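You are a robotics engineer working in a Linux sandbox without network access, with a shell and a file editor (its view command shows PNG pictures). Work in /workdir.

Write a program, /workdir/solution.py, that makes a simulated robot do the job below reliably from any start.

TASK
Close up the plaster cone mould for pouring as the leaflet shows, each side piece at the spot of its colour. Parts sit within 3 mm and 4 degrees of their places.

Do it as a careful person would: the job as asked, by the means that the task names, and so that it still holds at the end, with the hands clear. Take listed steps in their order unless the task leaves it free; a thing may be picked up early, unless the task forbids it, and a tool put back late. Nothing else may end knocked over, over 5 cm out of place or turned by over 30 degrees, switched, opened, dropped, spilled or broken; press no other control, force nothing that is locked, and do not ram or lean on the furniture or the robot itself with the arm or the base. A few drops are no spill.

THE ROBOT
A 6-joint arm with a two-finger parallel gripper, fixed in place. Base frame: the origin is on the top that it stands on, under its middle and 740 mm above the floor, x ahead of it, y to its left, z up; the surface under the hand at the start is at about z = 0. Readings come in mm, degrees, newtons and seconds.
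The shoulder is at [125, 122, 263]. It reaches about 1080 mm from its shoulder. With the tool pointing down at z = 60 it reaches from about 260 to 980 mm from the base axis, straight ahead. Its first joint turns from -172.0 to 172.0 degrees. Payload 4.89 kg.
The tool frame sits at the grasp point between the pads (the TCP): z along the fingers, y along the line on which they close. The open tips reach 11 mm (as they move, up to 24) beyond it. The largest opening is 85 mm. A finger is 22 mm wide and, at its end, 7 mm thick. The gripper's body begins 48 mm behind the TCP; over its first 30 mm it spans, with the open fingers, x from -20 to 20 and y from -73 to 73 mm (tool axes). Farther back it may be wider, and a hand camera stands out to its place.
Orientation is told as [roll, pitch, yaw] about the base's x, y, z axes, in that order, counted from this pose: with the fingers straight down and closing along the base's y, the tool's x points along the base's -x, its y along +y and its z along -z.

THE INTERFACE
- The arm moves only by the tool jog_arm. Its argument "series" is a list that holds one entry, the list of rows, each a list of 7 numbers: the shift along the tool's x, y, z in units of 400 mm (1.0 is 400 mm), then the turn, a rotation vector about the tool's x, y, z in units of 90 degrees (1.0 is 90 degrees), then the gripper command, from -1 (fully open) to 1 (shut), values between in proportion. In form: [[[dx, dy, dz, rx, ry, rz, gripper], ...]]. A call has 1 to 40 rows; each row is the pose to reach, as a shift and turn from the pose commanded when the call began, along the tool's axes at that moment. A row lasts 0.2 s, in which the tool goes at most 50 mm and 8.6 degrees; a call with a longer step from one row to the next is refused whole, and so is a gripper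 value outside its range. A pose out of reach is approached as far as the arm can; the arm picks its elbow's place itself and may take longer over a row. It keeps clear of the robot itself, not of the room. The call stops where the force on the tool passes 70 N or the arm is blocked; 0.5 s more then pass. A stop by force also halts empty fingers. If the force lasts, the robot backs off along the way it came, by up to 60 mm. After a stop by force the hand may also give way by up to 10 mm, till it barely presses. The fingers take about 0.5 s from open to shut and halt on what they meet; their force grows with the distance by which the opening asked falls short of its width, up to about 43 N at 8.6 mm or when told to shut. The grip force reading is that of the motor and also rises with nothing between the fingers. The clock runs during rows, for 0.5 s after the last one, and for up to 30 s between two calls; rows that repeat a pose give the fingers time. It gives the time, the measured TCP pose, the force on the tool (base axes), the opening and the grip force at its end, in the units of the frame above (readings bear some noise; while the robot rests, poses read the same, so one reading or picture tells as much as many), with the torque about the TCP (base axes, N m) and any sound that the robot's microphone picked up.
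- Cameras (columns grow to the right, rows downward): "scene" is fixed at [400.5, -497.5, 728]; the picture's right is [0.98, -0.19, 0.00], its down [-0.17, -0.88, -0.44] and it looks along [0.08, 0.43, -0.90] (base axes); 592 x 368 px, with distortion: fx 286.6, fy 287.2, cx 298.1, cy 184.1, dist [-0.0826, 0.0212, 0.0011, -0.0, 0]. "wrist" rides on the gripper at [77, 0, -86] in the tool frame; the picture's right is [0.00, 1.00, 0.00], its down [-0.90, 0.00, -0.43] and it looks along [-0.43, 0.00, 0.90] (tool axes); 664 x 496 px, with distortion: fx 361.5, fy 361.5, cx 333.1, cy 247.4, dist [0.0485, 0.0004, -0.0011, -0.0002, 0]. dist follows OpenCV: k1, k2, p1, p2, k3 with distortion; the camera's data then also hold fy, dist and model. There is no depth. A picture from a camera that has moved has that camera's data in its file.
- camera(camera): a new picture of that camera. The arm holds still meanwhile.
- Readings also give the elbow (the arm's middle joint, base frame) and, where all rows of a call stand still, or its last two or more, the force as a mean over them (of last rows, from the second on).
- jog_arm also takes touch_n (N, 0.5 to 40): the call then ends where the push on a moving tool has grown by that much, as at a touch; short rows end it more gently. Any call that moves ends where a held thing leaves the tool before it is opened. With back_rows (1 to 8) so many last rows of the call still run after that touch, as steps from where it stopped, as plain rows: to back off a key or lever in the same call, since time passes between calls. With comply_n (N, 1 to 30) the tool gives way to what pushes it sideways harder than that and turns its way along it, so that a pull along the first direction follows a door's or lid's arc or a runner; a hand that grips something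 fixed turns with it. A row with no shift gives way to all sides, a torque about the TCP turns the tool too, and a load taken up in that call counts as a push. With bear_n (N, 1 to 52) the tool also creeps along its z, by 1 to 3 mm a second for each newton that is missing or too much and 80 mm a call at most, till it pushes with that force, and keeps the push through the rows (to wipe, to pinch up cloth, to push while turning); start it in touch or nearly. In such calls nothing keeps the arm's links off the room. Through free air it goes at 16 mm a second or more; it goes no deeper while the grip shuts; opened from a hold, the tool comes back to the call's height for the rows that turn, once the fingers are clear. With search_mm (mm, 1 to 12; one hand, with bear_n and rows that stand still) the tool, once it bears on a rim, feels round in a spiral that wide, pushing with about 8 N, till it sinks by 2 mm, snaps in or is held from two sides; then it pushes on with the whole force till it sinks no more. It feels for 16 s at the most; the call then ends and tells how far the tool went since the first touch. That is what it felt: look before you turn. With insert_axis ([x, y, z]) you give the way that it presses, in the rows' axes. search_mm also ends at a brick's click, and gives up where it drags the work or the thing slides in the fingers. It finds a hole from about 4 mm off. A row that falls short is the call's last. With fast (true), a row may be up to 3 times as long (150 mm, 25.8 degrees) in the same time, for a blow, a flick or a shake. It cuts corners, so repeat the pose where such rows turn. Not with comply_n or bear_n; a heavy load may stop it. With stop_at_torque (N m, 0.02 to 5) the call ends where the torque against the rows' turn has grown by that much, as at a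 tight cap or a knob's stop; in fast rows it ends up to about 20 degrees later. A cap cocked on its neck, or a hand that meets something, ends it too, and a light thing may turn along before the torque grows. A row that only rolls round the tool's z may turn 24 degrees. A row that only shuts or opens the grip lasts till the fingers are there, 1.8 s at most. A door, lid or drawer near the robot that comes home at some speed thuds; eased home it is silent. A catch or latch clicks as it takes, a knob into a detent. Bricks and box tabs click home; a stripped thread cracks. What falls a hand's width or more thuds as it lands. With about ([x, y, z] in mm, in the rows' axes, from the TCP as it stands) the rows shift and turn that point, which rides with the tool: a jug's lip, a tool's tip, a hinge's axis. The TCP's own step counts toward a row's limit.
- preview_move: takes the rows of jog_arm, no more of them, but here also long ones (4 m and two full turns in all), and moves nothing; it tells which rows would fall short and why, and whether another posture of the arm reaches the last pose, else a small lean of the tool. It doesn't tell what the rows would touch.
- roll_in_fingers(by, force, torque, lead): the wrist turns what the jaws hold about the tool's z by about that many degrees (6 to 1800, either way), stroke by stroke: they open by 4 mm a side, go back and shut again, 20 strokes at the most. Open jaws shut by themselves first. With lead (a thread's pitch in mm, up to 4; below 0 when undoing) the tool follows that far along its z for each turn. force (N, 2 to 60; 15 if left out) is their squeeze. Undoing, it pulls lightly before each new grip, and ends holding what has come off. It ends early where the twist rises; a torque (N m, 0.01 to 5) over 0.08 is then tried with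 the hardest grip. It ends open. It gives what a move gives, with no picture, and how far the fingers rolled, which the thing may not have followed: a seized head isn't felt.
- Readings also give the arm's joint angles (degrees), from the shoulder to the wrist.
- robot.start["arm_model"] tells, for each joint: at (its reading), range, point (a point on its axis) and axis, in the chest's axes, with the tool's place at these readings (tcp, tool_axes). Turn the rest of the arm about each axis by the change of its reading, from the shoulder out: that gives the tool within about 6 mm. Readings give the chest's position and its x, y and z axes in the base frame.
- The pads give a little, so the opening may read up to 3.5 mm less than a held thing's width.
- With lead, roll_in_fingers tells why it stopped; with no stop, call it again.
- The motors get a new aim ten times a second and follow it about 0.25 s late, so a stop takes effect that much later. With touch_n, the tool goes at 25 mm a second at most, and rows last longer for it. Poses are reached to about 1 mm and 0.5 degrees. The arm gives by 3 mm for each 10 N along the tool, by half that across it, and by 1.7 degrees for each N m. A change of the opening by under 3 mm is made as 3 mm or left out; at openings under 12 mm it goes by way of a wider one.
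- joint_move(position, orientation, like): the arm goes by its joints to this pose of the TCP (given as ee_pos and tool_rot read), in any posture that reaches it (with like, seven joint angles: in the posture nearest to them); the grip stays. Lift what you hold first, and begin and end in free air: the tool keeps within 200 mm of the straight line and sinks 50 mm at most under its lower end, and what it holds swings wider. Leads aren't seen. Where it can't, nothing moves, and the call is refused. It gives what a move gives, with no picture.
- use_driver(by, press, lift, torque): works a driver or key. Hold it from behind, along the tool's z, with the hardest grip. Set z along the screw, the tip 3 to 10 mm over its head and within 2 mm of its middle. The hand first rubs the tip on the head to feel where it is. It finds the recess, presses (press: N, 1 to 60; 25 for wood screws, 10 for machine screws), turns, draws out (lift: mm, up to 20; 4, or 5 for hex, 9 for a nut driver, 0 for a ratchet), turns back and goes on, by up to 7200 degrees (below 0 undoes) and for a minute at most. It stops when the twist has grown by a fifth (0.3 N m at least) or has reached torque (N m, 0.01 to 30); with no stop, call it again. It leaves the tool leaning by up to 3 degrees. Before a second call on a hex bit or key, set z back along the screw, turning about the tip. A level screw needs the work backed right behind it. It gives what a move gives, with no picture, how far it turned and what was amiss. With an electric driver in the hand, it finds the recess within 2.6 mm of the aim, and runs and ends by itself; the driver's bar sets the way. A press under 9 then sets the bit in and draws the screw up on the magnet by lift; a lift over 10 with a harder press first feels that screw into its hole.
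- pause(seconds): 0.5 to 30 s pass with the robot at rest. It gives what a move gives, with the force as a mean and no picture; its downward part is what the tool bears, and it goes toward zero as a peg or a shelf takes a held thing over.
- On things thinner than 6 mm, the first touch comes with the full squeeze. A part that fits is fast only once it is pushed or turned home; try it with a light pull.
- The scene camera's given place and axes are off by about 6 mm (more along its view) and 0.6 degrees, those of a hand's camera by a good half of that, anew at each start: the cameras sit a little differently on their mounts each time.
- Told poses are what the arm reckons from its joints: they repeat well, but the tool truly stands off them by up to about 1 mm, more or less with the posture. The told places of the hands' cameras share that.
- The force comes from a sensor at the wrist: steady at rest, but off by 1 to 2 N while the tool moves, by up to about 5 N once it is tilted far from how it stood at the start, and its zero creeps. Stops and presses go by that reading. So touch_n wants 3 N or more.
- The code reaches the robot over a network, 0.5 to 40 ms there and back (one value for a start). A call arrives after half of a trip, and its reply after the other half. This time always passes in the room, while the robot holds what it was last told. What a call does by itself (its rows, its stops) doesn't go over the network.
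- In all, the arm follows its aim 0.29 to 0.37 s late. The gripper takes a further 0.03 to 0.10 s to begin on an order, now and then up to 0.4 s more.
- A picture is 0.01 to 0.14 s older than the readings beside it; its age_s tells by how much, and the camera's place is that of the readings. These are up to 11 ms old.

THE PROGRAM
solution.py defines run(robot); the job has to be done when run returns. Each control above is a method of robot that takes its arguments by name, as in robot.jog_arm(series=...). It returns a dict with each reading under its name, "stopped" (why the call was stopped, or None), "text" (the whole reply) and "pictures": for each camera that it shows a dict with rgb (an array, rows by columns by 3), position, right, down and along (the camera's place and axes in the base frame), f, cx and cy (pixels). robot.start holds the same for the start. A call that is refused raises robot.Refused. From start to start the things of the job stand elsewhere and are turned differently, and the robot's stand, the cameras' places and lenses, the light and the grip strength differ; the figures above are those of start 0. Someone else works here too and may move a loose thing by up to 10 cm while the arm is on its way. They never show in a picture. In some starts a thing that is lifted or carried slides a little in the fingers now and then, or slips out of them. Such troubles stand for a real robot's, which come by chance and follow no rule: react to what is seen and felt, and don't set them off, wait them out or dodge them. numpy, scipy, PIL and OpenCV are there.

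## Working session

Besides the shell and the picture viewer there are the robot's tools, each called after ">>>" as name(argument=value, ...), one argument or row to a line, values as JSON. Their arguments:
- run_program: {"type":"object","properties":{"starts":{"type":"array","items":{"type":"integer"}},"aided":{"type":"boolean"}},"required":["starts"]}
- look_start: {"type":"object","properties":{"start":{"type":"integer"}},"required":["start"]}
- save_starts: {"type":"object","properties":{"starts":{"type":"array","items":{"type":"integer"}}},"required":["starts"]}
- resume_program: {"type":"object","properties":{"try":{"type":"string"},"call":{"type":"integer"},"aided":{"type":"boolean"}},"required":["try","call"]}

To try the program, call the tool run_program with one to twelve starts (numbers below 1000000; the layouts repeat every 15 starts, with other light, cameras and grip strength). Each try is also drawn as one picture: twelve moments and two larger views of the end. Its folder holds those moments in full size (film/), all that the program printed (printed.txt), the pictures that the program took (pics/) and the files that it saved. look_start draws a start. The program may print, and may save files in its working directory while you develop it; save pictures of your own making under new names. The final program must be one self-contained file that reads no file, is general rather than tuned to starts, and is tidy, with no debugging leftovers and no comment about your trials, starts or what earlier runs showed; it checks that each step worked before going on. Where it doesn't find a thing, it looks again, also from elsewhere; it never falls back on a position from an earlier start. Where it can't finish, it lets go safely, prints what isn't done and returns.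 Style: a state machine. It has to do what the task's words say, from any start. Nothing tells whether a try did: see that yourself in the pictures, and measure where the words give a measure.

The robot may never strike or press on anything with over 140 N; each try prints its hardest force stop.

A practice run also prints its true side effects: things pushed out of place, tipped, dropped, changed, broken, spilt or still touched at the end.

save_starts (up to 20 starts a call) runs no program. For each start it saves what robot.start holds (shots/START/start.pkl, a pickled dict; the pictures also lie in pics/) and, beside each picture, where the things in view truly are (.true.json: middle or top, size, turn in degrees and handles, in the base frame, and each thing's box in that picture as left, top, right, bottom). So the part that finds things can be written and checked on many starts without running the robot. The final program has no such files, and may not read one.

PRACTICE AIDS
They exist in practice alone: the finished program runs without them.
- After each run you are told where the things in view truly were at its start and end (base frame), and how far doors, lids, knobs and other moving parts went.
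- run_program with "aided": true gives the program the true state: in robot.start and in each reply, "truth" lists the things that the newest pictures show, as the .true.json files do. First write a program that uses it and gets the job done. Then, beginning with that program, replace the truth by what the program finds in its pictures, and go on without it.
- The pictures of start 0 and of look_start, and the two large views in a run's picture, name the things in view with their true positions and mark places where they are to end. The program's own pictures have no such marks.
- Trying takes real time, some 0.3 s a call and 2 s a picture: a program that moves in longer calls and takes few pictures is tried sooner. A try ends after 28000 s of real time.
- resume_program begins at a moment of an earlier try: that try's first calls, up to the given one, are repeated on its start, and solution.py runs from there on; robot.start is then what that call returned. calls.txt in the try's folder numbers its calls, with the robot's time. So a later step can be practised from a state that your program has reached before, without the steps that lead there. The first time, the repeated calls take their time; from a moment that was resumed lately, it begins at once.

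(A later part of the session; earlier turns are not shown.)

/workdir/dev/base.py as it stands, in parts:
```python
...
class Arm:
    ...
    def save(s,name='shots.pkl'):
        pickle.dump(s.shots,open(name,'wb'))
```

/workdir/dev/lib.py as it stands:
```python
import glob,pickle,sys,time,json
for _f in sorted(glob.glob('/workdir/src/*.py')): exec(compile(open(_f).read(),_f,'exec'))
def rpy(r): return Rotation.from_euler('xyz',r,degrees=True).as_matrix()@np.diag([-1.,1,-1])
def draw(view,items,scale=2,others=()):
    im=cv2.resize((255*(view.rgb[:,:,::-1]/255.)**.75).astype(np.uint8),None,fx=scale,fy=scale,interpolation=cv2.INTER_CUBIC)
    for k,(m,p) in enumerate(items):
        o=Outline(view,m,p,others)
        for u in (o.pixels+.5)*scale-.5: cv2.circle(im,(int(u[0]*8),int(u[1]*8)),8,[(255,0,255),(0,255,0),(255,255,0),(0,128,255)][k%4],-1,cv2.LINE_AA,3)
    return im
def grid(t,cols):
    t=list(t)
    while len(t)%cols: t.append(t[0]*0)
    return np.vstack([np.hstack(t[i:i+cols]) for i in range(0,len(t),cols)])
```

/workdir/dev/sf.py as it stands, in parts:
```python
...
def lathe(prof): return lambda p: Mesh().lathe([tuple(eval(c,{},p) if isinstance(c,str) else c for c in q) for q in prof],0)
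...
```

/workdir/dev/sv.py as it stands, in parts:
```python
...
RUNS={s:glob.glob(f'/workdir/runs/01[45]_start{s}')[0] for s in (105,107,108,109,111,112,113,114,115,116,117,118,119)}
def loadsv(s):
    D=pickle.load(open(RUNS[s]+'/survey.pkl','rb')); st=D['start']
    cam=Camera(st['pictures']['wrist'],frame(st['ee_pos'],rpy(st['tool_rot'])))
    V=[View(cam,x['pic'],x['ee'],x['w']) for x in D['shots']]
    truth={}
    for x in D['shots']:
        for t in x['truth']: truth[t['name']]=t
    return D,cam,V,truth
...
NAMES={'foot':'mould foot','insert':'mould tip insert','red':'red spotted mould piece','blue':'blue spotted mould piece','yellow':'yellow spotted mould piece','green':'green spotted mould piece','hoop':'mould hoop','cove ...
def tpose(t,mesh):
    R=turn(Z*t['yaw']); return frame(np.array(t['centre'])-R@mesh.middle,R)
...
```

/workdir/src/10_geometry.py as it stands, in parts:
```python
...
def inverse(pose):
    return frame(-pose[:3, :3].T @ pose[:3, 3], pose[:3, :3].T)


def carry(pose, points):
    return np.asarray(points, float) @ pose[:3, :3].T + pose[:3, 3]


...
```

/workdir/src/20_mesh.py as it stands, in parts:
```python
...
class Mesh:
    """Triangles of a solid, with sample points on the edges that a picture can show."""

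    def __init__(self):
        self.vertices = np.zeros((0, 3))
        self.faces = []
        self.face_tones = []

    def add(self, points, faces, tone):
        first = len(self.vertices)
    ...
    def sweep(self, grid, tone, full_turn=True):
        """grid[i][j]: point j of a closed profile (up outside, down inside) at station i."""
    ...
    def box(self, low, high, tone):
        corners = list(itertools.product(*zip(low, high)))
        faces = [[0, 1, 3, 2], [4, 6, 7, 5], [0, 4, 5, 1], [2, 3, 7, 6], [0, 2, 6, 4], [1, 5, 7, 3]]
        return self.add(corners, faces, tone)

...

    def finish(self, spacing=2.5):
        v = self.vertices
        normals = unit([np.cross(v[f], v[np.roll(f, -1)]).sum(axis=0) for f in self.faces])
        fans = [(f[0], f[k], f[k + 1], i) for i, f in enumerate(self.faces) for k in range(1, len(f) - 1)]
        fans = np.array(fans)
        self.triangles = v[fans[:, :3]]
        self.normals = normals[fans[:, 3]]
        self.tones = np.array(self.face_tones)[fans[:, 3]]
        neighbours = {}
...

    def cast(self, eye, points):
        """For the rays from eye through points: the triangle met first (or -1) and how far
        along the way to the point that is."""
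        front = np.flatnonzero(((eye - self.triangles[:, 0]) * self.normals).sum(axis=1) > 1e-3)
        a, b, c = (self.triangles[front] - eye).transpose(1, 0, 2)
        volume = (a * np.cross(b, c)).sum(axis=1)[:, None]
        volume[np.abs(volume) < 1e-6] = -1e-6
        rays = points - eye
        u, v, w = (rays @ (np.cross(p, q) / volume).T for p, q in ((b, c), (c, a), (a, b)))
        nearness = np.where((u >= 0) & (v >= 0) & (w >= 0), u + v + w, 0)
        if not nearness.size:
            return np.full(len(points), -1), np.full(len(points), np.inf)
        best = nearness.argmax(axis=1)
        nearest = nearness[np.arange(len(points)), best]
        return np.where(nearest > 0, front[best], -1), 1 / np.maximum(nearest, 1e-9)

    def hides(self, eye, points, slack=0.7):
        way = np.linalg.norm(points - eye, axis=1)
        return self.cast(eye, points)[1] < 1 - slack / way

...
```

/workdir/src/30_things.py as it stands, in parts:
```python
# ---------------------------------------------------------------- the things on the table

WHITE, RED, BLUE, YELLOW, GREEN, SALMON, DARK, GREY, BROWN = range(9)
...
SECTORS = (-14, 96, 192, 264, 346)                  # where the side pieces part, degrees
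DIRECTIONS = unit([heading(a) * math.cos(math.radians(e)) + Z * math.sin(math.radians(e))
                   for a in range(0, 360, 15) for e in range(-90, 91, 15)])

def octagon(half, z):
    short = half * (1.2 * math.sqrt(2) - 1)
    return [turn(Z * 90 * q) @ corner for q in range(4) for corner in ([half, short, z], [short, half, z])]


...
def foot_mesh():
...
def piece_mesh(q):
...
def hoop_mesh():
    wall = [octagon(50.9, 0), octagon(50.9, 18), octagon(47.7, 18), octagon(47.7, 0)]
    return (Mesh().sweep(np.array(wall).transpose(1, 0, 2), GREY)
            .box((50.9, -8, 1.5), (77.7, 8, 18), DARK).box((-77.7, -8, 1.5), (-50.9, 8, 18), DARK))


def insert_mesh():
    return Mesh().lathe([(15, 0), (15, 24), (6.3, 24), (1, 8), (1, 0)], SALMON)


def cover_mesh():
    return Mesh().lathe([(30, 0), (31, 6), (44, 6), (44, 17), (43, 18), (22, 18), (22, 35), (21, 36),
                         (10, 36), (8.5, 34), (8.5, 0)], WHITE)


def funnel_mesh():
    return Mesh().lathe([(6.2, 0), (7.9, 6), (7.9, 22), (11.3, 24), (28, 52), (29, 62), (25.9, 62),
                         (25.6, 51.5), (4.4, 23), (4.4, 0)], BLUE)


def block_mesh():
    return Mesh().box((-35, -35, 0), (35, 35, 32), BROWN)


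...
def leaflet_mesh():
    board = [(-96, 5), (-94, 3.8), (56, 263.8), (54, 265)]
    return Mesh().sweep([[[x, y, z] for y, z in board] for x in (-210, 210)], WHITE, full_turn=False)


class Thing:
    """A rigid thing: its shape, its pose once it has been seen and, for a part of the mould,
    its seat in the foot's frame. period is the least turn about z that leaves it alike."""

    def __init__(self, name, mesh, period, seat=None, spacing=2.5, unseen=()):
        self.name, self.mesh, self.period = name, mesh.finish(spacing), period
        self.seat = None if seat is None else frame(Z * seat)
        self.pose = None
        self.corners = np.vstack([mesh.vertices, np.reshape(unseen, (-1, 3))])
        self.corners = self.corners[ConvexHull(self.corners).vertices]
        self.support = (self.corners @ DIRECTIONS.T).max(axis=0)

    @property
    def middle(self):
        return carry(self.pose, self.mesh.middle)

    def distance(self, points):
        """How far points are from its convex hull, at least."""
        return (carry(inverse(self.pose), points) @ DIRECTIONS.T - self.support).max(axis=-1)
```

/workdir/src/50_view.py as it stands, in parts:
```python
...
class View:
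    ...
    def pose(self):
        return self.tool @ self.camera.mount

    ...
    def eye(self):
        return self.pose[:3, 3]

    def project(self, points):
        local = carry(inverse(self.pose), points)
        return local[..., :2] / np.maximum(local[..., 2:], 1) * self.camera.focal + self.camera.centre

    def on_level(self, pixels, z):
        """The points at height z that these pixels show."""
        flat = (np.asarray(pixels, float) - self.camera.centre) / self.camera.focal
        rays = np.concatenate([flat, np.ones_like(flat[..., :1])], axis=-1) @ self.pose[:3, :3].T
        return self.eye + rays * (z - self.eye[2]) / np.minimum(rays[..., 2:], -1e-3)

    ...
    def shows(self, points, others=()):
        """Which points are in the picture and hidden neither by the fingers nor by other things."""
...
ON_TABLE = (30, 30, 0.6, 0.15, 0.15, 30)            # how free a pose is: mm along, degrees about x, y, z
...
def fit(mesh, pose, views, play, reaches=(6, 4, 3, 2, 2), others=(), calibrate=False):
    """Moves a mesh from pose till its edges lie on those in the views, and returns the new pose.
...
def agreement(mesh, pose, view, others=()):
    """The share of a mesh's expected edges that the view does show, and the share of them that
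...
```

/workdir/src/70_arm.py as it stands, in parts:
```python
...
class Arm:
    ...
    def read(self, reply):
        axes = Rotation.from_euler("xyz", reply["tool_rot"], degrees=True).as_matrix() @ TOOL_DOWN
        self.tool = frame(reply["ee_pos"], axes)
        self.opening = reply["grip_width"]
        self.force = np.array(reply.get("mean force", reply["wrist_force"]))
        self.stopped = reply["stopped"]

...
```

View /workdir/dev/img/z.png

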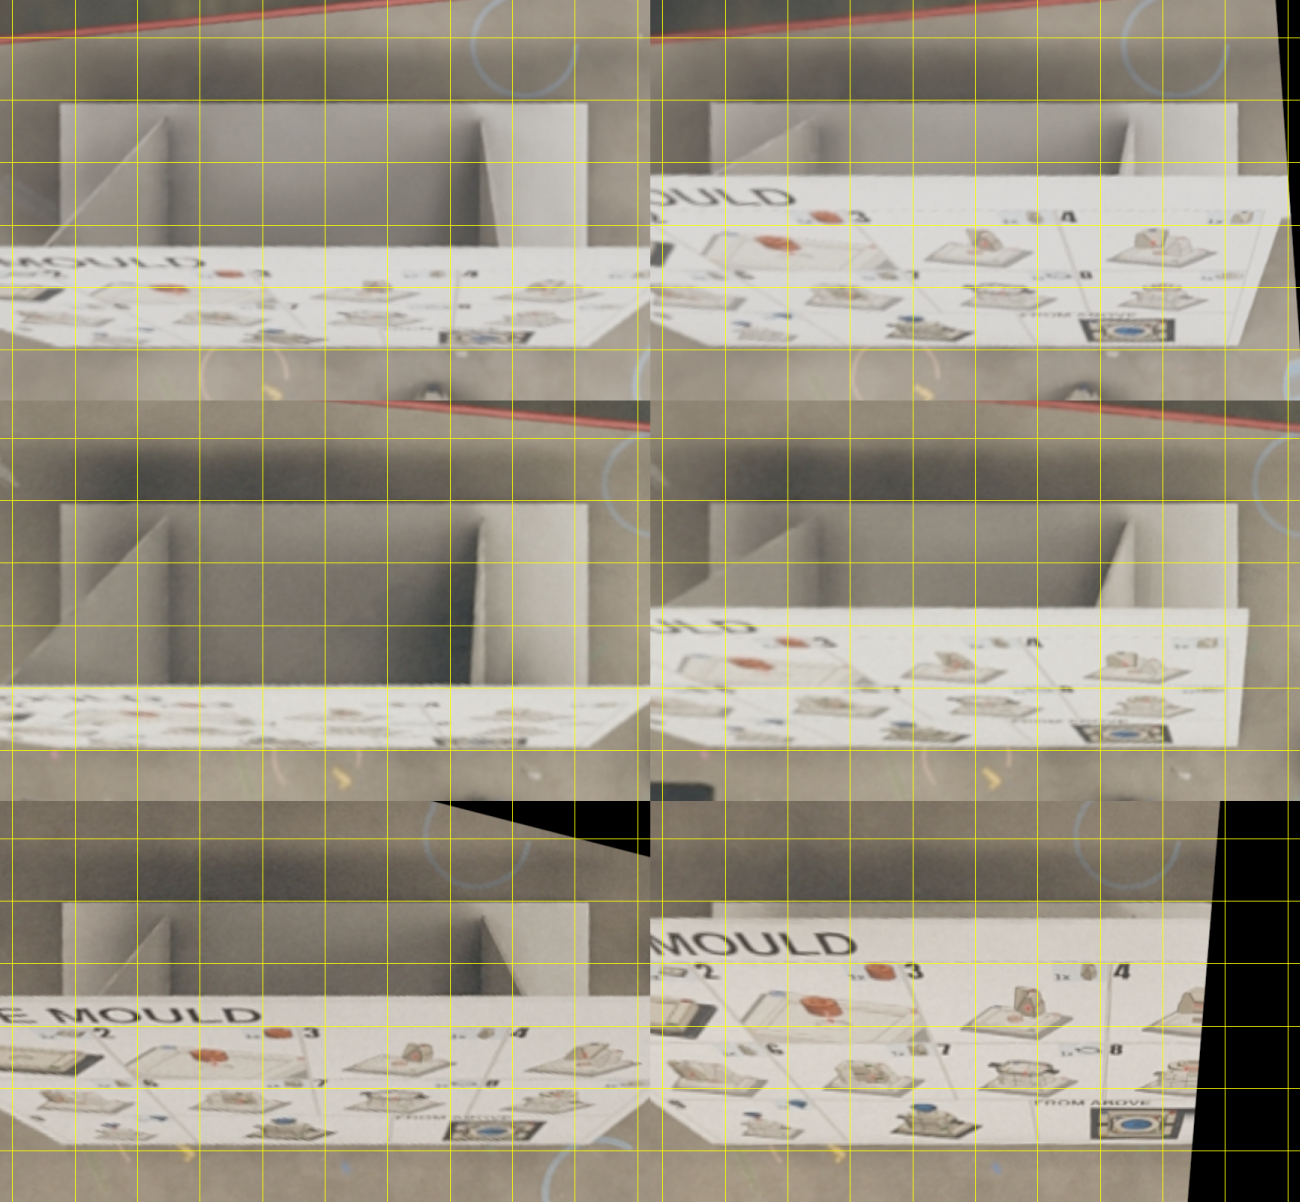

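```bash
cd /workdir && python - <<'EOF'
import re
s=open('src/30_things.py').read()
s=s.replace("return Mesh().lathe([(15, 0), (15, 24), (6.3, 24), (1, 8), (1, 0)], SALMON)",
"return Mesh().lathe([(13, 0), (15, 3), (15, 23.1), (14.1, 24), (6.33, 24), (1, 8), (1, 0)], SALMON)")
s=s.replace('''    board = [(-96, 5), (-94, 3.8), (56, 263.8), (54, 265)]
    return Mesh().sweep([[[x, y, z] for y, z in board] for x in (-210, 210)], WHITE, full_turn=False)
''','''    board = [(-96.5, 4), (-94.8, 3), (55.7, 264), (54, 265)]
    prop = [(-94, 3), (85, 3), (-2, 160), (-4, 160)]
    mesh = Mesh().box((-210, -96, 0), (210, 96.5, 3), GREY)
    for profile, ends, tone in ((board, (-210, 210), WHITE), (prop, (-127, -125), GREY), (prop, (125, 127), GREY)):
        mesh.sweep([[[x, y, z] for y, z in profile] for x in ends], tone, full_turn=False)
    return mesh
''')
open('src/30_things.py','w').write(s)
EOF
cd dev && cat > t14.py <<'EOF'
from sv import *
M={'foot':foot_mesh(),'insert':insert_mesh(),'hoop':hoop_mesh(),'cover':cover_mesh(),'funnel':funnel_mesh(),'block':block_mesh(),'leaflet':leaflet_mesh()}
for q,n in enumerate(('red','blue','yellow','green')): M[n]=piece_mesh(q)
T={n:Thing(n,m,0,spacing=8 if n=='leaflet' else 2.5) for n,m in M.items()}
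L=T['leaflet'].mesh
print([(n.round(2),t.mean(0).round()) for n,t in zip(L.normals[12::2],L.triangles[12::2])][:12])
rows=[]; POSES={}
for s in RUNS:
    D,cam,V,truth=loadsv(s)
    for n,t in T.items(): t.pose=tpose(truth[NAMES[n]],t.mesh); t.pose[2,3]=0
    B=V[4:]
    T['foot'].pose=fit(M['foot'],T['foot'].pose,B,ON_TABLE,(12,10,8,6,4,3,2,2),calibrate=True)
    line=[]
    for n,t in T.items():
        if n=='funnel' and s==118: continue
        o=[u for u in T.values() if u is not t]
        t.pose=fit(t.mesh,t.pose,B,ON_TABLE,(8,6,4,3,2,2),o)
        ag=[agreement(t.mesh,t.pose,v,o) for v in B]; line.append(f"{n}:{'/'.join(f'{a:.2f}'[1:] for a,b in ag if b>.7)}")
        for vi,v in enumerate(B):
            px=v.project(carry(t.pose,t.mesh.vertices)); lo=np.maximum(px.min(0),5).astype(int); hi=np.minimum(px.max(0),cam.size-6).astype(int)
            if (hi<=lo+3).any(): continue
            st=4 if n=='leaflet' else 1
            uv=np.stack(np.meshgrid(np.arange(lo[0],hi[0],st),np.arange(lo[1],hi[1],st)),-1); sh=uv.shape[:2]; uv=uv.reshape(-1,2)
            P=v.on_level(uv,0); inv=inverse(t.pose); k,far=t.mesh.cast(carry(inv,v.eye),carry(inv,P))
            tone=np.where(k>=0,t.mesh.tones[k],-1)
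            pt=v.eye+(P-v.eye)*np.minimum(far,1)[:,None]
            ok=v.shows(pt,o)
            t2=tone.reshape(sh).astype(np.float32); inner=(cv2.erode(t2,np.ones((3,3)))==cv2.dilate(t2,np.ones((3,3)))).ravel()
            up=np.where(k>=0,(t.mesh.normals[k]@t.pose[:3,:3].T)[:,2],1)
            sm=v.smooth.reshape(-1,3); lum=sm.mean(1); ref=np.median(sm[lum>np.percentile(lum,70)],axis=0)
            c=v.smooth[uv[:,1],uv[:,0]]; f=np.log((c+4)/(ref+4)); m=ok&inner
            rows.append(np.c_[np.full(m.sum(),s),np.full(m.sum(),list(T).index(n)),tone[m],up[m],f[m]])
    print(s,' '.join(line)); POSES[s]=({n:t.pose for n,t in T.items()},cam.mount)
R=np.vstack(rows); np.save('tones.npy',R); pickle.dump(POSES,open('poses.pkl','wb'))
names='WHITE RED BLUE YELLOW GREEN SALMON DARK GREY BROWN table'.split()
for k in list(range(9))+[-1]:
  for obj in np.unique(R[R[:,2]==k,1]) if k>=0 else [None]:
    for nm,sel in (('up',R[:,3]>.7),('side',R[:,3]<=.7)):
        x=R[(R[:,2]==k)&sel&((R[:,1]==obj) if obj is not None else True)][:,4:]
        if len(x)<30: continue
        a=x[:,0]-x[:,1]; b=x[:,2]-x[:,1]; l=x.mean(1); hue=np.degrees(np.arctan2((x[:,1]-x[:,2])*.866,x[:,0]-(x[:,1]+x[:,2])/2)); sat=np.hypot((x[:,1]-x[:,2])*.866,x[:,0]-(x[:,1]+x[:,2])/2)
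        pc=lambda y,d=2:np.percentile(y,[5,50,95]).round(d)
        if k in(2,): hue%=360
        print(names[k],list(T)[int(obj)] if obj is not None else '',nm,len(x),'hue',pc(hue,0),'sat',pc(sat),'L',pc(l))
EOF
python t14.py
```

```text
[(array([0.  , 0.51, 0.86]), array([ 70., -96.,   4.])), (array([ 0.  , -0.87,  0.5 ]), array([ 70., -45.,  90.])), (array([ 0.  , -0.51, -0.86]), array([ 70.,  55., 264.])), (array([ 0.  ,  0.87, -0.5 ]), array([ 70.,   4., 178.])), (array([1., 0., 0.]), array([-210.,  -45.,   90.])), (array([-1.,  0.,  0.]), array([210.,   5., 177.])), (array([0., 0., 1.]), array([-126.,  -34.,    3.])), (array([ 0.  , -0.87, -0.48]), array([-126.,   56.,   55.])), (array([ 0.,  0., -1.]), array([-126.,   -3.,  160.])), (array([ 0.  ,  0.87, -0.5 ]), array([-126.,  -34.,  108.])), (array([1., 0., 0.]), array([-127.,   -4.,   55.])), (array([-1.,  0.,  0.]), array([-125.,   26.,  108.]))]
105 foot:.67/.80/.85 insert:.84/.93/.91 hoop:.87/.83 cover:.74/.67 funnel:.89/.88/.88 block:.86/.86 leaflet: red:.78/.79/.77 blue:.85/.80/.83 yellow:.77/.84/.82/.80 green:.88/.85/.79
107 foot:.71/.62/.65 insert:.85/.93/.84 hoop:.71/.81/.83 cover:.60/.70 funnel:.67 block:.88/.90 leaflet: red:.74/.74/.83 blue:.71/.79/.71 yellow:.88/.84/.87 green:.79/.77/.78/.78
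108 foot:.79/.81/.78/.74 insert:.90/.92/.85/.72 hoop:.78/.80 cover:.76/.69 funnel:.84/.92/.93 block:.85/.75/.85 leaflet: red:.87/.85 blue:.80/.80/.86 yellow:.85/.92/.81 green:.80/.76
109 foot:.66/.67/.86 insert:.87/.92/.86/.86 hoop:.86/.81 cover:.68/.69/.60 funnel:.85/.92/.87 block:.85/.89 leaflet: red:.74/.79 blue:.86/.86/.87 yellow:.81/.76 green:.88/.80/.86/.85
111 foot:.77/.88/.84 insert:.91/.87/.95 hoop:.84 cover:.75/.70/.67 funnel: block:.89/.89/.89 leaflet: red:.85/.85 blue:.87/.88/.84 yellow:.77/.83/.87 green:.80/.81/.84
112 foot:.73/.82/.89 insert:.93/.87/.87 hoop:.80/.83 cover:.73/.67/.63 funnel:.86/.92/.85 block:.89/.86 leaflet: red:.79/.79/.77 blue:.83/.81/.92 yellow:.90/.83 green:.85/.85/.77
113 foot:.66/.74/.85 insert:.90/.88/.90/.87 hoop:.82/.84 cover:.74/.67/.62/.56 funnel:.90 block:.91/.90 leaflet: red:.81/.75 blue:.86/.83/.82 yellow:.83/.75 green:.81/.81
114 foot:.62/.59 insert:.85/.75/.80 hoop:.73/.66 cover:.72/.51 funnel:.89/.83 block:.74/.84 leaflet: red:.77/.63/.79/.67 blue:.83/.73/.75 yellow:.67/.89/.76 green:.77/.63/.77/.61
115 foot:.67/.65 insert:.86/.81/.88 hoop:.78/.76 cover:.75/.68 funnel:.78/.86 block:.85/.78 leaflet: red:.77/.74/.81/.92 blue:.79/.88/.84 yellow:.89/.83/.82 green:.76/.86/.77/.71
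116 foot:.72/.84/.85 insert:.99/.88/.87/.84 hoop:.81/.80 cover:.73/.67/.65 funnel:.87/.86/.83 block:.84/.81/.85 leaflet: red:.77 blue:.87/.74 yellow:.81/.90/.71 green:.96/.89
117 foot:.63/.66/.79 insert:.87/.89 hoop:.82/.73 cover:.71/.59 funnel:.83/.76/.91 block:.85/.84 leaflet: red:.82/.75/.80 blue:.72/.75/.78 yellow:.79/.65/.70 green:.82/.78/.84
118 foot:.66/.66 insert:.85/.86/.95/.78 hoop:.88/.81 cover:.76/.68/.60 block:.87/.85 leaflet: red:.71/.66/.78 blue:.78/.83/.85 yellow:.74/.81/.86 green:.85/.87/.79
119 foot:.62/.74/.86 insert:.84/.93/.96 hoop:.82/.78 cover:.73/.67 funnel:.84/.87/.92 block:.86/.88 leaflet: red:.80/.82 blue:.81/.88/.84 yellow:.81/.84/.81/.74 green:.81/.82/.84
WHITE foot up 576066 hue [-156. -145. -140.] sat [0.03 0.14 0.22] L [0.09 0.4  0.62]
WHITE foot side 77191 hue [-161. -145.   75.] sat [0.01 0.08 0.17] L [-0.45  0.15  0.5 ]
WHITE cover up 134666 hue [-158. -146. -140.] sat [0.03 0.11 0.19] L [0.09 0.33 0.53]
WHITE cover side 23862 hue [-162. -130.  113.] sat [0.01 0.05 0.14] L [-1.14 -0.13  0.26]
WHITE leaflet side 109343 hue [-159. -144.   66.] sat [0.01 0.06 0.21] L [-0.8   0.1   0.51]
WHITE red up 37922 hue [-154. -144.    5.] sat [0.02 0.16 0.23] L [0.01 0.49 0.6 ]
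WHITE red side 97410 hue [-158. -144.   95.] sat [0.01 0.09 0.16] L [-0.33  0.22  0.51]
WHITE blue up 36385 hue [-156. -145.   52.] sat [0.02 0.11 0.21] L [-0.13  0.27  0.59]
WHITE blue side 76570 hue [-157.   33.   79.] sat [0.01 0.06 0.14] L [-0.49 -0.04  0.32]
WHITE yellow up 29223 hue [-157. -145.   43.] sat [0.02 0.11 0.21] L [-0.01  0.36  0.58]
WHITE yellow side 61029 hue [-163. -143.   87.] sat [0.01 0.07 0.15] L [-0.35  0.11  0.41]
WHITE green up 26930 hue [-156. -145. -139.] sat [0.04 0.16 0.23] L [0.   0.48 0.64]
WHITE green side 100459 hue [-164. -144.   83.] sat [0.01 0.05 0.15] L [-0.34  0.11  0.42]
RED foot up 3127 hue [-3.  3.  8.] sat [0.58 0.9  1.37] L [-0.77 -0.17  0.05]
RED red up 5316 hue [-3.  5. 10.] sat [0.64 1.13 1.55] L [-0.92 -0.37  0.06]
RED red side 141 hue [-1.  9. 14.] sat [0.63 1.09 1.84] L [-1.27 -1.02 -0.64]
BLUE foot up 3590 hue [207. 212. 216.] sat [0.78 1.15 1.52] L [-0.45 -0.13  0.08]
BLUE funnel up 9756 hue [203. 207. 212.] sat [0.62 0.89 1.22] L [-0.4  -0.08  0.22]
BLUE funnel side 57354 hue [198. 202. 207.] sat [0.92 1.5  1.96] L [-1.33 -0.97 -0.44]
BLUE blue up 5085 hue [207. 212. 216.] sat [0.77 1.11 1.48] L [-0.55 -0.2   0.09]
BLUE blue side 408 hue [206. 214. 222.] sat [0.56 0.98 1.69] L [-1.25 -0.94 -0.62]
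YELLOW foot up 3582 hue [47. 51. 54.] sat [0.16 0.43 1.1 ] L [-0.14  0.25  0.46]
YELLOW yellow up 5644 hue [46. 50. 54.] sat [0.21 0.52 1.18] L [-0.18  0.15  0.39]
YELLOW yellow side 62 hue [48. 53. 54.] sat [0.84 1.49 1.98] L [-0.85 -0.64 -0.36]
GREEN foot up 3541 hue [130. 143. 148.] sat [0.47 0.7  1.01] L [-0.66 -0.26 -0.  ]
GREEN green up 4415 hue [136. 143. 149.] sat [0.49 0.72 1.01] L [-0.55 -0.13  0.03]
GREEN green side 492 hue [125. 142. 148.] sat [0.34 0.78 1.16] L [-1.22 -0.98 -0.58]
SALMON insert up 17231 hue [ 2. 13. 18.] sat [0.26 0.43 0.6 ] L [-0.26  0.07  0.33]
SALMON insert side 9947 hue [ 4. 14. 19.] sat [0.44 0.62 0.79] L [-1.16 -0.72 -0.22]
DARK foot up 218042 hue [-149. -143. -138.] sat [0.09 0.22 0.27] L [-1.03 -0.64 -0.32]
DARK foot side 9865 hue [-152. -145. -130.] sat [0.06 0.23 0.3 ] L [-1.29 -1.02 -0.68]
DARK hoop up 10826 hue [-147. -141. -135.] sat [0.13 0.22 0.27] L [-1.02 -0.77 -0.62]
DARK hoop side 6375 hue [-158. -149. -139.] sat [0.13 0.27 0.39] L [-1.59 -1.3  -0.8 ]
GREY hoop up 8443 hue [-147. -143. -141.] sat [0.17 0.21 0.25] L [0.06 0.28 0.43]
GREY hoop side 33203 hue [-148. -142. -136.] sat [0.08 0.15 0.21] L [-0.84 -0.46  0.06]
GREY leaflet up 118 hue [-155. -147.   71.] sat [0.01 0.04 0.08] L [-0.45  0.01  0.12]
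BROWN block up 113523 hue [17. 25. 29.] sat [0.23 0.34 0.46] L [-0.92 -0.43 -0.18]
BROWN block side 32214 hue [-86.  15.  26.] sat [0.05 0.17 0.4 ] L [-1.52 -1.31 -0.85]
table  up 1451545 hue [-158.   36.  119.] sat [0.01 0.04 0.17] L [-0.83 -0.34  0.01]
```

```bash
cd /workdir && cat > src/00_head.py <<'EOF'
"""Closes up the plaster cone mould as its leaflet shows.

Every thing is found in the wrist camera's pictures by matching its shape. The parts go onto the
foot one by one: tip insert, red, blue, yellow and green side pieces, hoop, cover, funnel.
Lengths are in mm, angles in degrees; a pose is a 4 x 4 matrix in the base frame.
"""
import collections
import enum
import functools
import heapq
import itertools
import math

import cv2
import numpy as np
from scipy import ndimage
from scipy.spatial import ConvexHull, cKDTree
from scipy.spatial.transform import Rotation

EOF
cat > src/10_geometry.py <<'EOF'

# ---------------------------------------------------------------- geometry

X, Y, Z = np.eye(3)


def length(v):
    return np.linalg.norm(v, axis=-1)


def unit(v):
    v = np.asarray(v, float)
    return v / np.maximum(length(v)[..., None], 1e-12)


def turn(rotvec):
    """Rotation matrix of a rotation vector."""
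    return cv2.Rodrigues(np.radians(np.asarray(rotvec, float)))[0]


def rotvec_of(matrix):
    return Rotation.from_matrix(matrix[:3, :3]).as_rotvec(degrees=True)


def frame(at=(0, 0, 0), axes=None):
    pose = np.eye(4)
    pose[:3, 3] = at
    if axes is not None:
        pose[:3, :3] = axes
    return pose


def inverse(pose):
    return frame(-pose[:3, :3].T @ pose[:3, 3], pose[:3, :3].T)


def carry(pose, points):
    return np.asarray(points, float) @ pose[:3, :3].T + pose[:3, 3]


def shifted(pose, by):
    return frame(pose[:3, 3] + by, pose[:3, :3])


def backed(pose, by):
    """The pose drawn back along its own z."""
    return shifted(pose, -by * pose[:3, 2])


def heading(degrees):
    return np.array([math.cos(math.radians(degrees)), math.sin(math.radians(degrees)), 0.0])


def bearing(v):
    return math.degrees(math.atan2(v[1], v[0]))


def angle_between(a, b):
    return math.degrees(math.acos(max(-1.0, min(1.0, unit(a) @ unit(b)))))


def tilt_of(pose):
    return angle_between(pose[:3, 2], Z)


def wrapped(degrees):
    return (degrees + 180) % 360 - 180


def rotation_onto(a, b):
    """The least rotation that takes direction a to direction b."""
    axis = np.cross(a, b)
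    if length(axis) < 1e-9:
        axis = np.cross(a, X if abs(unit(a)[0]) < 0.9 else Y)
    return turn(unit(axis) * angle_between(a, b))


def disc_grid(radius, step):
    """Level offsets on a square grid within a circle."""
    line = np.arange(-(radius // step), radius // step + 1) * step
    points = np.stack(np.meshgrid(line, line, [0.0]), axis=-1).reshape(-1, 3)
    return points[length(points) <= radius]


def thinned(items, most):
    return items[::len(items) // most + 1]

EOF
python - <<'EOF'
s=open('/workdir/src/20_mesh.py').read()
a=s.index("    def finish(self"); b=s.index("    def cast(self")
s=s[:a]+'''    def finish(self, spacing):
        v = self.vertices
        normals = unit([np.cross(v[f], v[np.roll(f, -1)]).sum(axis=0) for f in self.faces])
        fans = np.array([(f[0], f[k], f[k + 1], i)
                         for i, f in enumerate(self.faces) for k in range(1, len(f) - 1)])
        self.triangles = v[fans[:, :3]]
        self.normals = normals[fans[:, 3]]
        self.tones = np.array(self.face_tones)[fans[:, 3]]
        self.hull = ConvexHull(v)
        self.corners = v[self.hull.vertices]
        self.middle = (v.min(axis=0) + v.max(axis=0)) / 2
        self.radius = length(v - self.middle).max()
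        self.sample_edges(normals, spacing)
        self.sample_faces(spacing)
        return self

    def sample_edges(self, normals, spacing):
        v, neighbours, samples = self.vertices, {}, []
        for i, face in enumerate(self.faces):
            for a, b in zip(face, np.roll(face, -1)):
                neighbours.setdefault((min(a, b), max(a, b)), []).append(i)
        for (a, b), sides in neighbours.items():
            span = length(v[b] - v[a])
            bend = angle_between(normals[sides[0]], normals[sides[-1]]) if len(sides) > 1 else 180
            if bend > 0.5 and span > 0.5:
                n = max(1, round(span / spacing))
                samples += [(a, b, sides[0], sides[-1], (k + 0.5) / n, span / n, bend > 25) for k in range(n)]
        a, b, left, right, part, self.lengths, crease = np.array(samples).T
        a, b, left, right = (k.astype(int) for k in (a, b, left, right))
        self.points = v[a] + (v[b] - v[a]) * part[:, None]
        self.tangents = unit(v[b] - v[a])
        self.sides = normals[left], normals[right]
        self.crease = crease > 0

    def sample_faces(self, spacing):
        """Scatters points over the faces: many for distances, a few of each tone for matching."""
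        dice = np.random.default_rng(0)
        a, b, c = self.triangles.transpose(1, 0, 2)
        areas = length(np.cross(b - a, c - a)) / 2
        owners = dice.choice(len(areas), round(2 * areas.sum() / spacing ** 2), p=areas / areas.sum())
        scattered = np.einsum("ij,ijk->ik", dice.dirichlet((1, 1, 1), len(owners)), self.triangles[owners])
        self.surface = np.vstack([scattered, self.points])
        self.tree = cKDTree(self.surface)
        few = np.concatenate([np.flatnonzero(self.tones[owners] == tone)[:100] for tone in set(self.tones)])
        self.patches, self.patch_owners = scattered[few], owners[few]

'''+s[b:]
a=s.index("    def hides(self")
s=s[:a]+'''    def hides(self, eye, points):
        return self.cast(eye, points)[1] < 1 - 0.7 / length(points - eye)

    def visible_edges(self, eye, most=2000):
        """Indices of the samples on creases and on the silhouette, as seen from eye."""
        towards = unit(eye - self.points)
        left, right = ((towards * side).sum(axis=1) for side in self.sides)
        shown = thinned(np.flatnonzero(self.crease & (np.maximum(left, right) > 0.08) | (left * right < 0)), most)
        return shown[~self.hides(eye, self.points[shown])]

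    def visible_patches(self, eye):
        """Points on the faces that are seen from eye, and their tones."""
        facing = (unit(eye - self.patches) * self.normals[self.patch_owners]).sum(axis=1) > 0.3
        points, owners = self.patches[facing], self.patch_owners[facing]
        met, part = self.cast(eye, points)
        shown = (part > 0.998) & (self.tones[met] == self.tones[owners])
        return points[shown], self.tones[owners[shown]]

'''
s=s.replace('"""Triangles of a solid, with sample points on the edges that a picture can show."""','"""Triangles of a solid, with sample points on its edges and faces."""')
open('/workdir/src/20_mesh.py','w').write(s)

s=open('/workdir/src/30_things.py').read()
s=s[:s.index("class Thing:")]
a=s.index("DIRECTIONS ="); b=s.index("\n\n\ndef octagon")
s=s[:a].rstrip('\n')+s[b:]
s=s.replace("# ---------------------------------------------------------------- the things on the table","# ---------------------------------------------------------------- the shapes of the things")
s=s.replace("mesh.sweep([[[x, y, z] for y, z in profile] for x in ends], tone, full_turn=False)","mesh.sweep([[[x, y, z] for y, z in profile[::-1]] for x in ends], tone, full_turn=False)")
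s+='''def stand_mesh():
    """The robot's own plate and pedestal."""
    return Mesh().box((-115, -216, 70), (152, 135, 100), DARK).lathe([(165, 0), (150, 70), (1, 70), (1, 0)], DARK)

'''
open('/workdir/src/30_things.py','w').write(s)
EOF
sed -n 1,20p src/30_things.py; tail -30 src/30_things.py; grep -n "np.linalg.norm" src/*.py | wc -l
```

```text
# ---------------------------------------------------------------- the shapes of the things

WHITE, RED, BLUE, YELLOW, GREEN, SALMON, DARK, GREY, BROWN = range(9)
SPOT_ORDER = (RED, BLUE, YELLOW, GREEN)             # anticlockwise round the foot
SECTORS = (-14, 96, 192, 264, 346)                  # where the side pieces part, degrees


def octagon(half, z):
    short = half * (1.2 * math.sqrt(2) - 1)
    return [turn(Z * 90 * q) @ corner for q in range(4) for corner in ([half, short, z], [short, half, z])]


def cone_radius(z):
    """Radius of the cavity at height z of a side piece."""
    return 6.5 + (z - 16.5) * 0.3516


def foot_mesh():
    mesh = Mesh().box((-84.7, -84.7, 0), (84.7, 84.7, 14), DARK)
    rim = [(68, 14), (68, 36), (53, 36), (50.8, 33), (50.8, 28)]
    return Mesh().lathe([(30, 0), (31, 6), (44, 6), (44, 17), (43, 18), (22, 18), (22, 35), (21, 36),
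                         (10, 36), (8.5, 34), (8.5, 0)], WHITE)


def funnel_mesh():
    return Mesh().lathe([(6.2, 0), (7.9, 6), (7.9, 22), (11.3, 24), (28, 52), (29, 62), (25.9, 62),
                         (25.6, 51.5), (4.4, 23), (4.4, 0)], BLUE)


def block_mesh():
    return Mesh().box((-35, -35, 0), (35, 35, 32), BROWN)


def cast_mesh():
    return Mesh().lathe([(33.5, 0), (0.5, 97), (0.1, 97), (0.1, 0)], WHITE)


def leaflet_mesh():
    board = [(-96.5, 4), (-94.8, 3), (55.7, 264), (54, 265)]
    prop = [(-94, 3), (85, 3), (-2, 160), (-4, 160)]
    mesh = Mesh().box((-210, -96, 0), (210, 96.5, 3), GREY)
    for profile, ends, tone in ((board, (-210, 210), WHITE), (prop, (-127, -125), GREY), (prop, (125, 127), GREY)):
        mesh.sweep([[[x, y, z] for y, z in profile[::-1]] for x in ends], tone, full_turn=False)
    return mesh


def stand_mesh():
    """The robot's own plate and pedestal."""
    return Mesh().box((-115, -216, 70), (152, 135, 100), DARK).lathe([(165, 0), (150, 70), (1, 70), (1, 0)], DARK)

9
```

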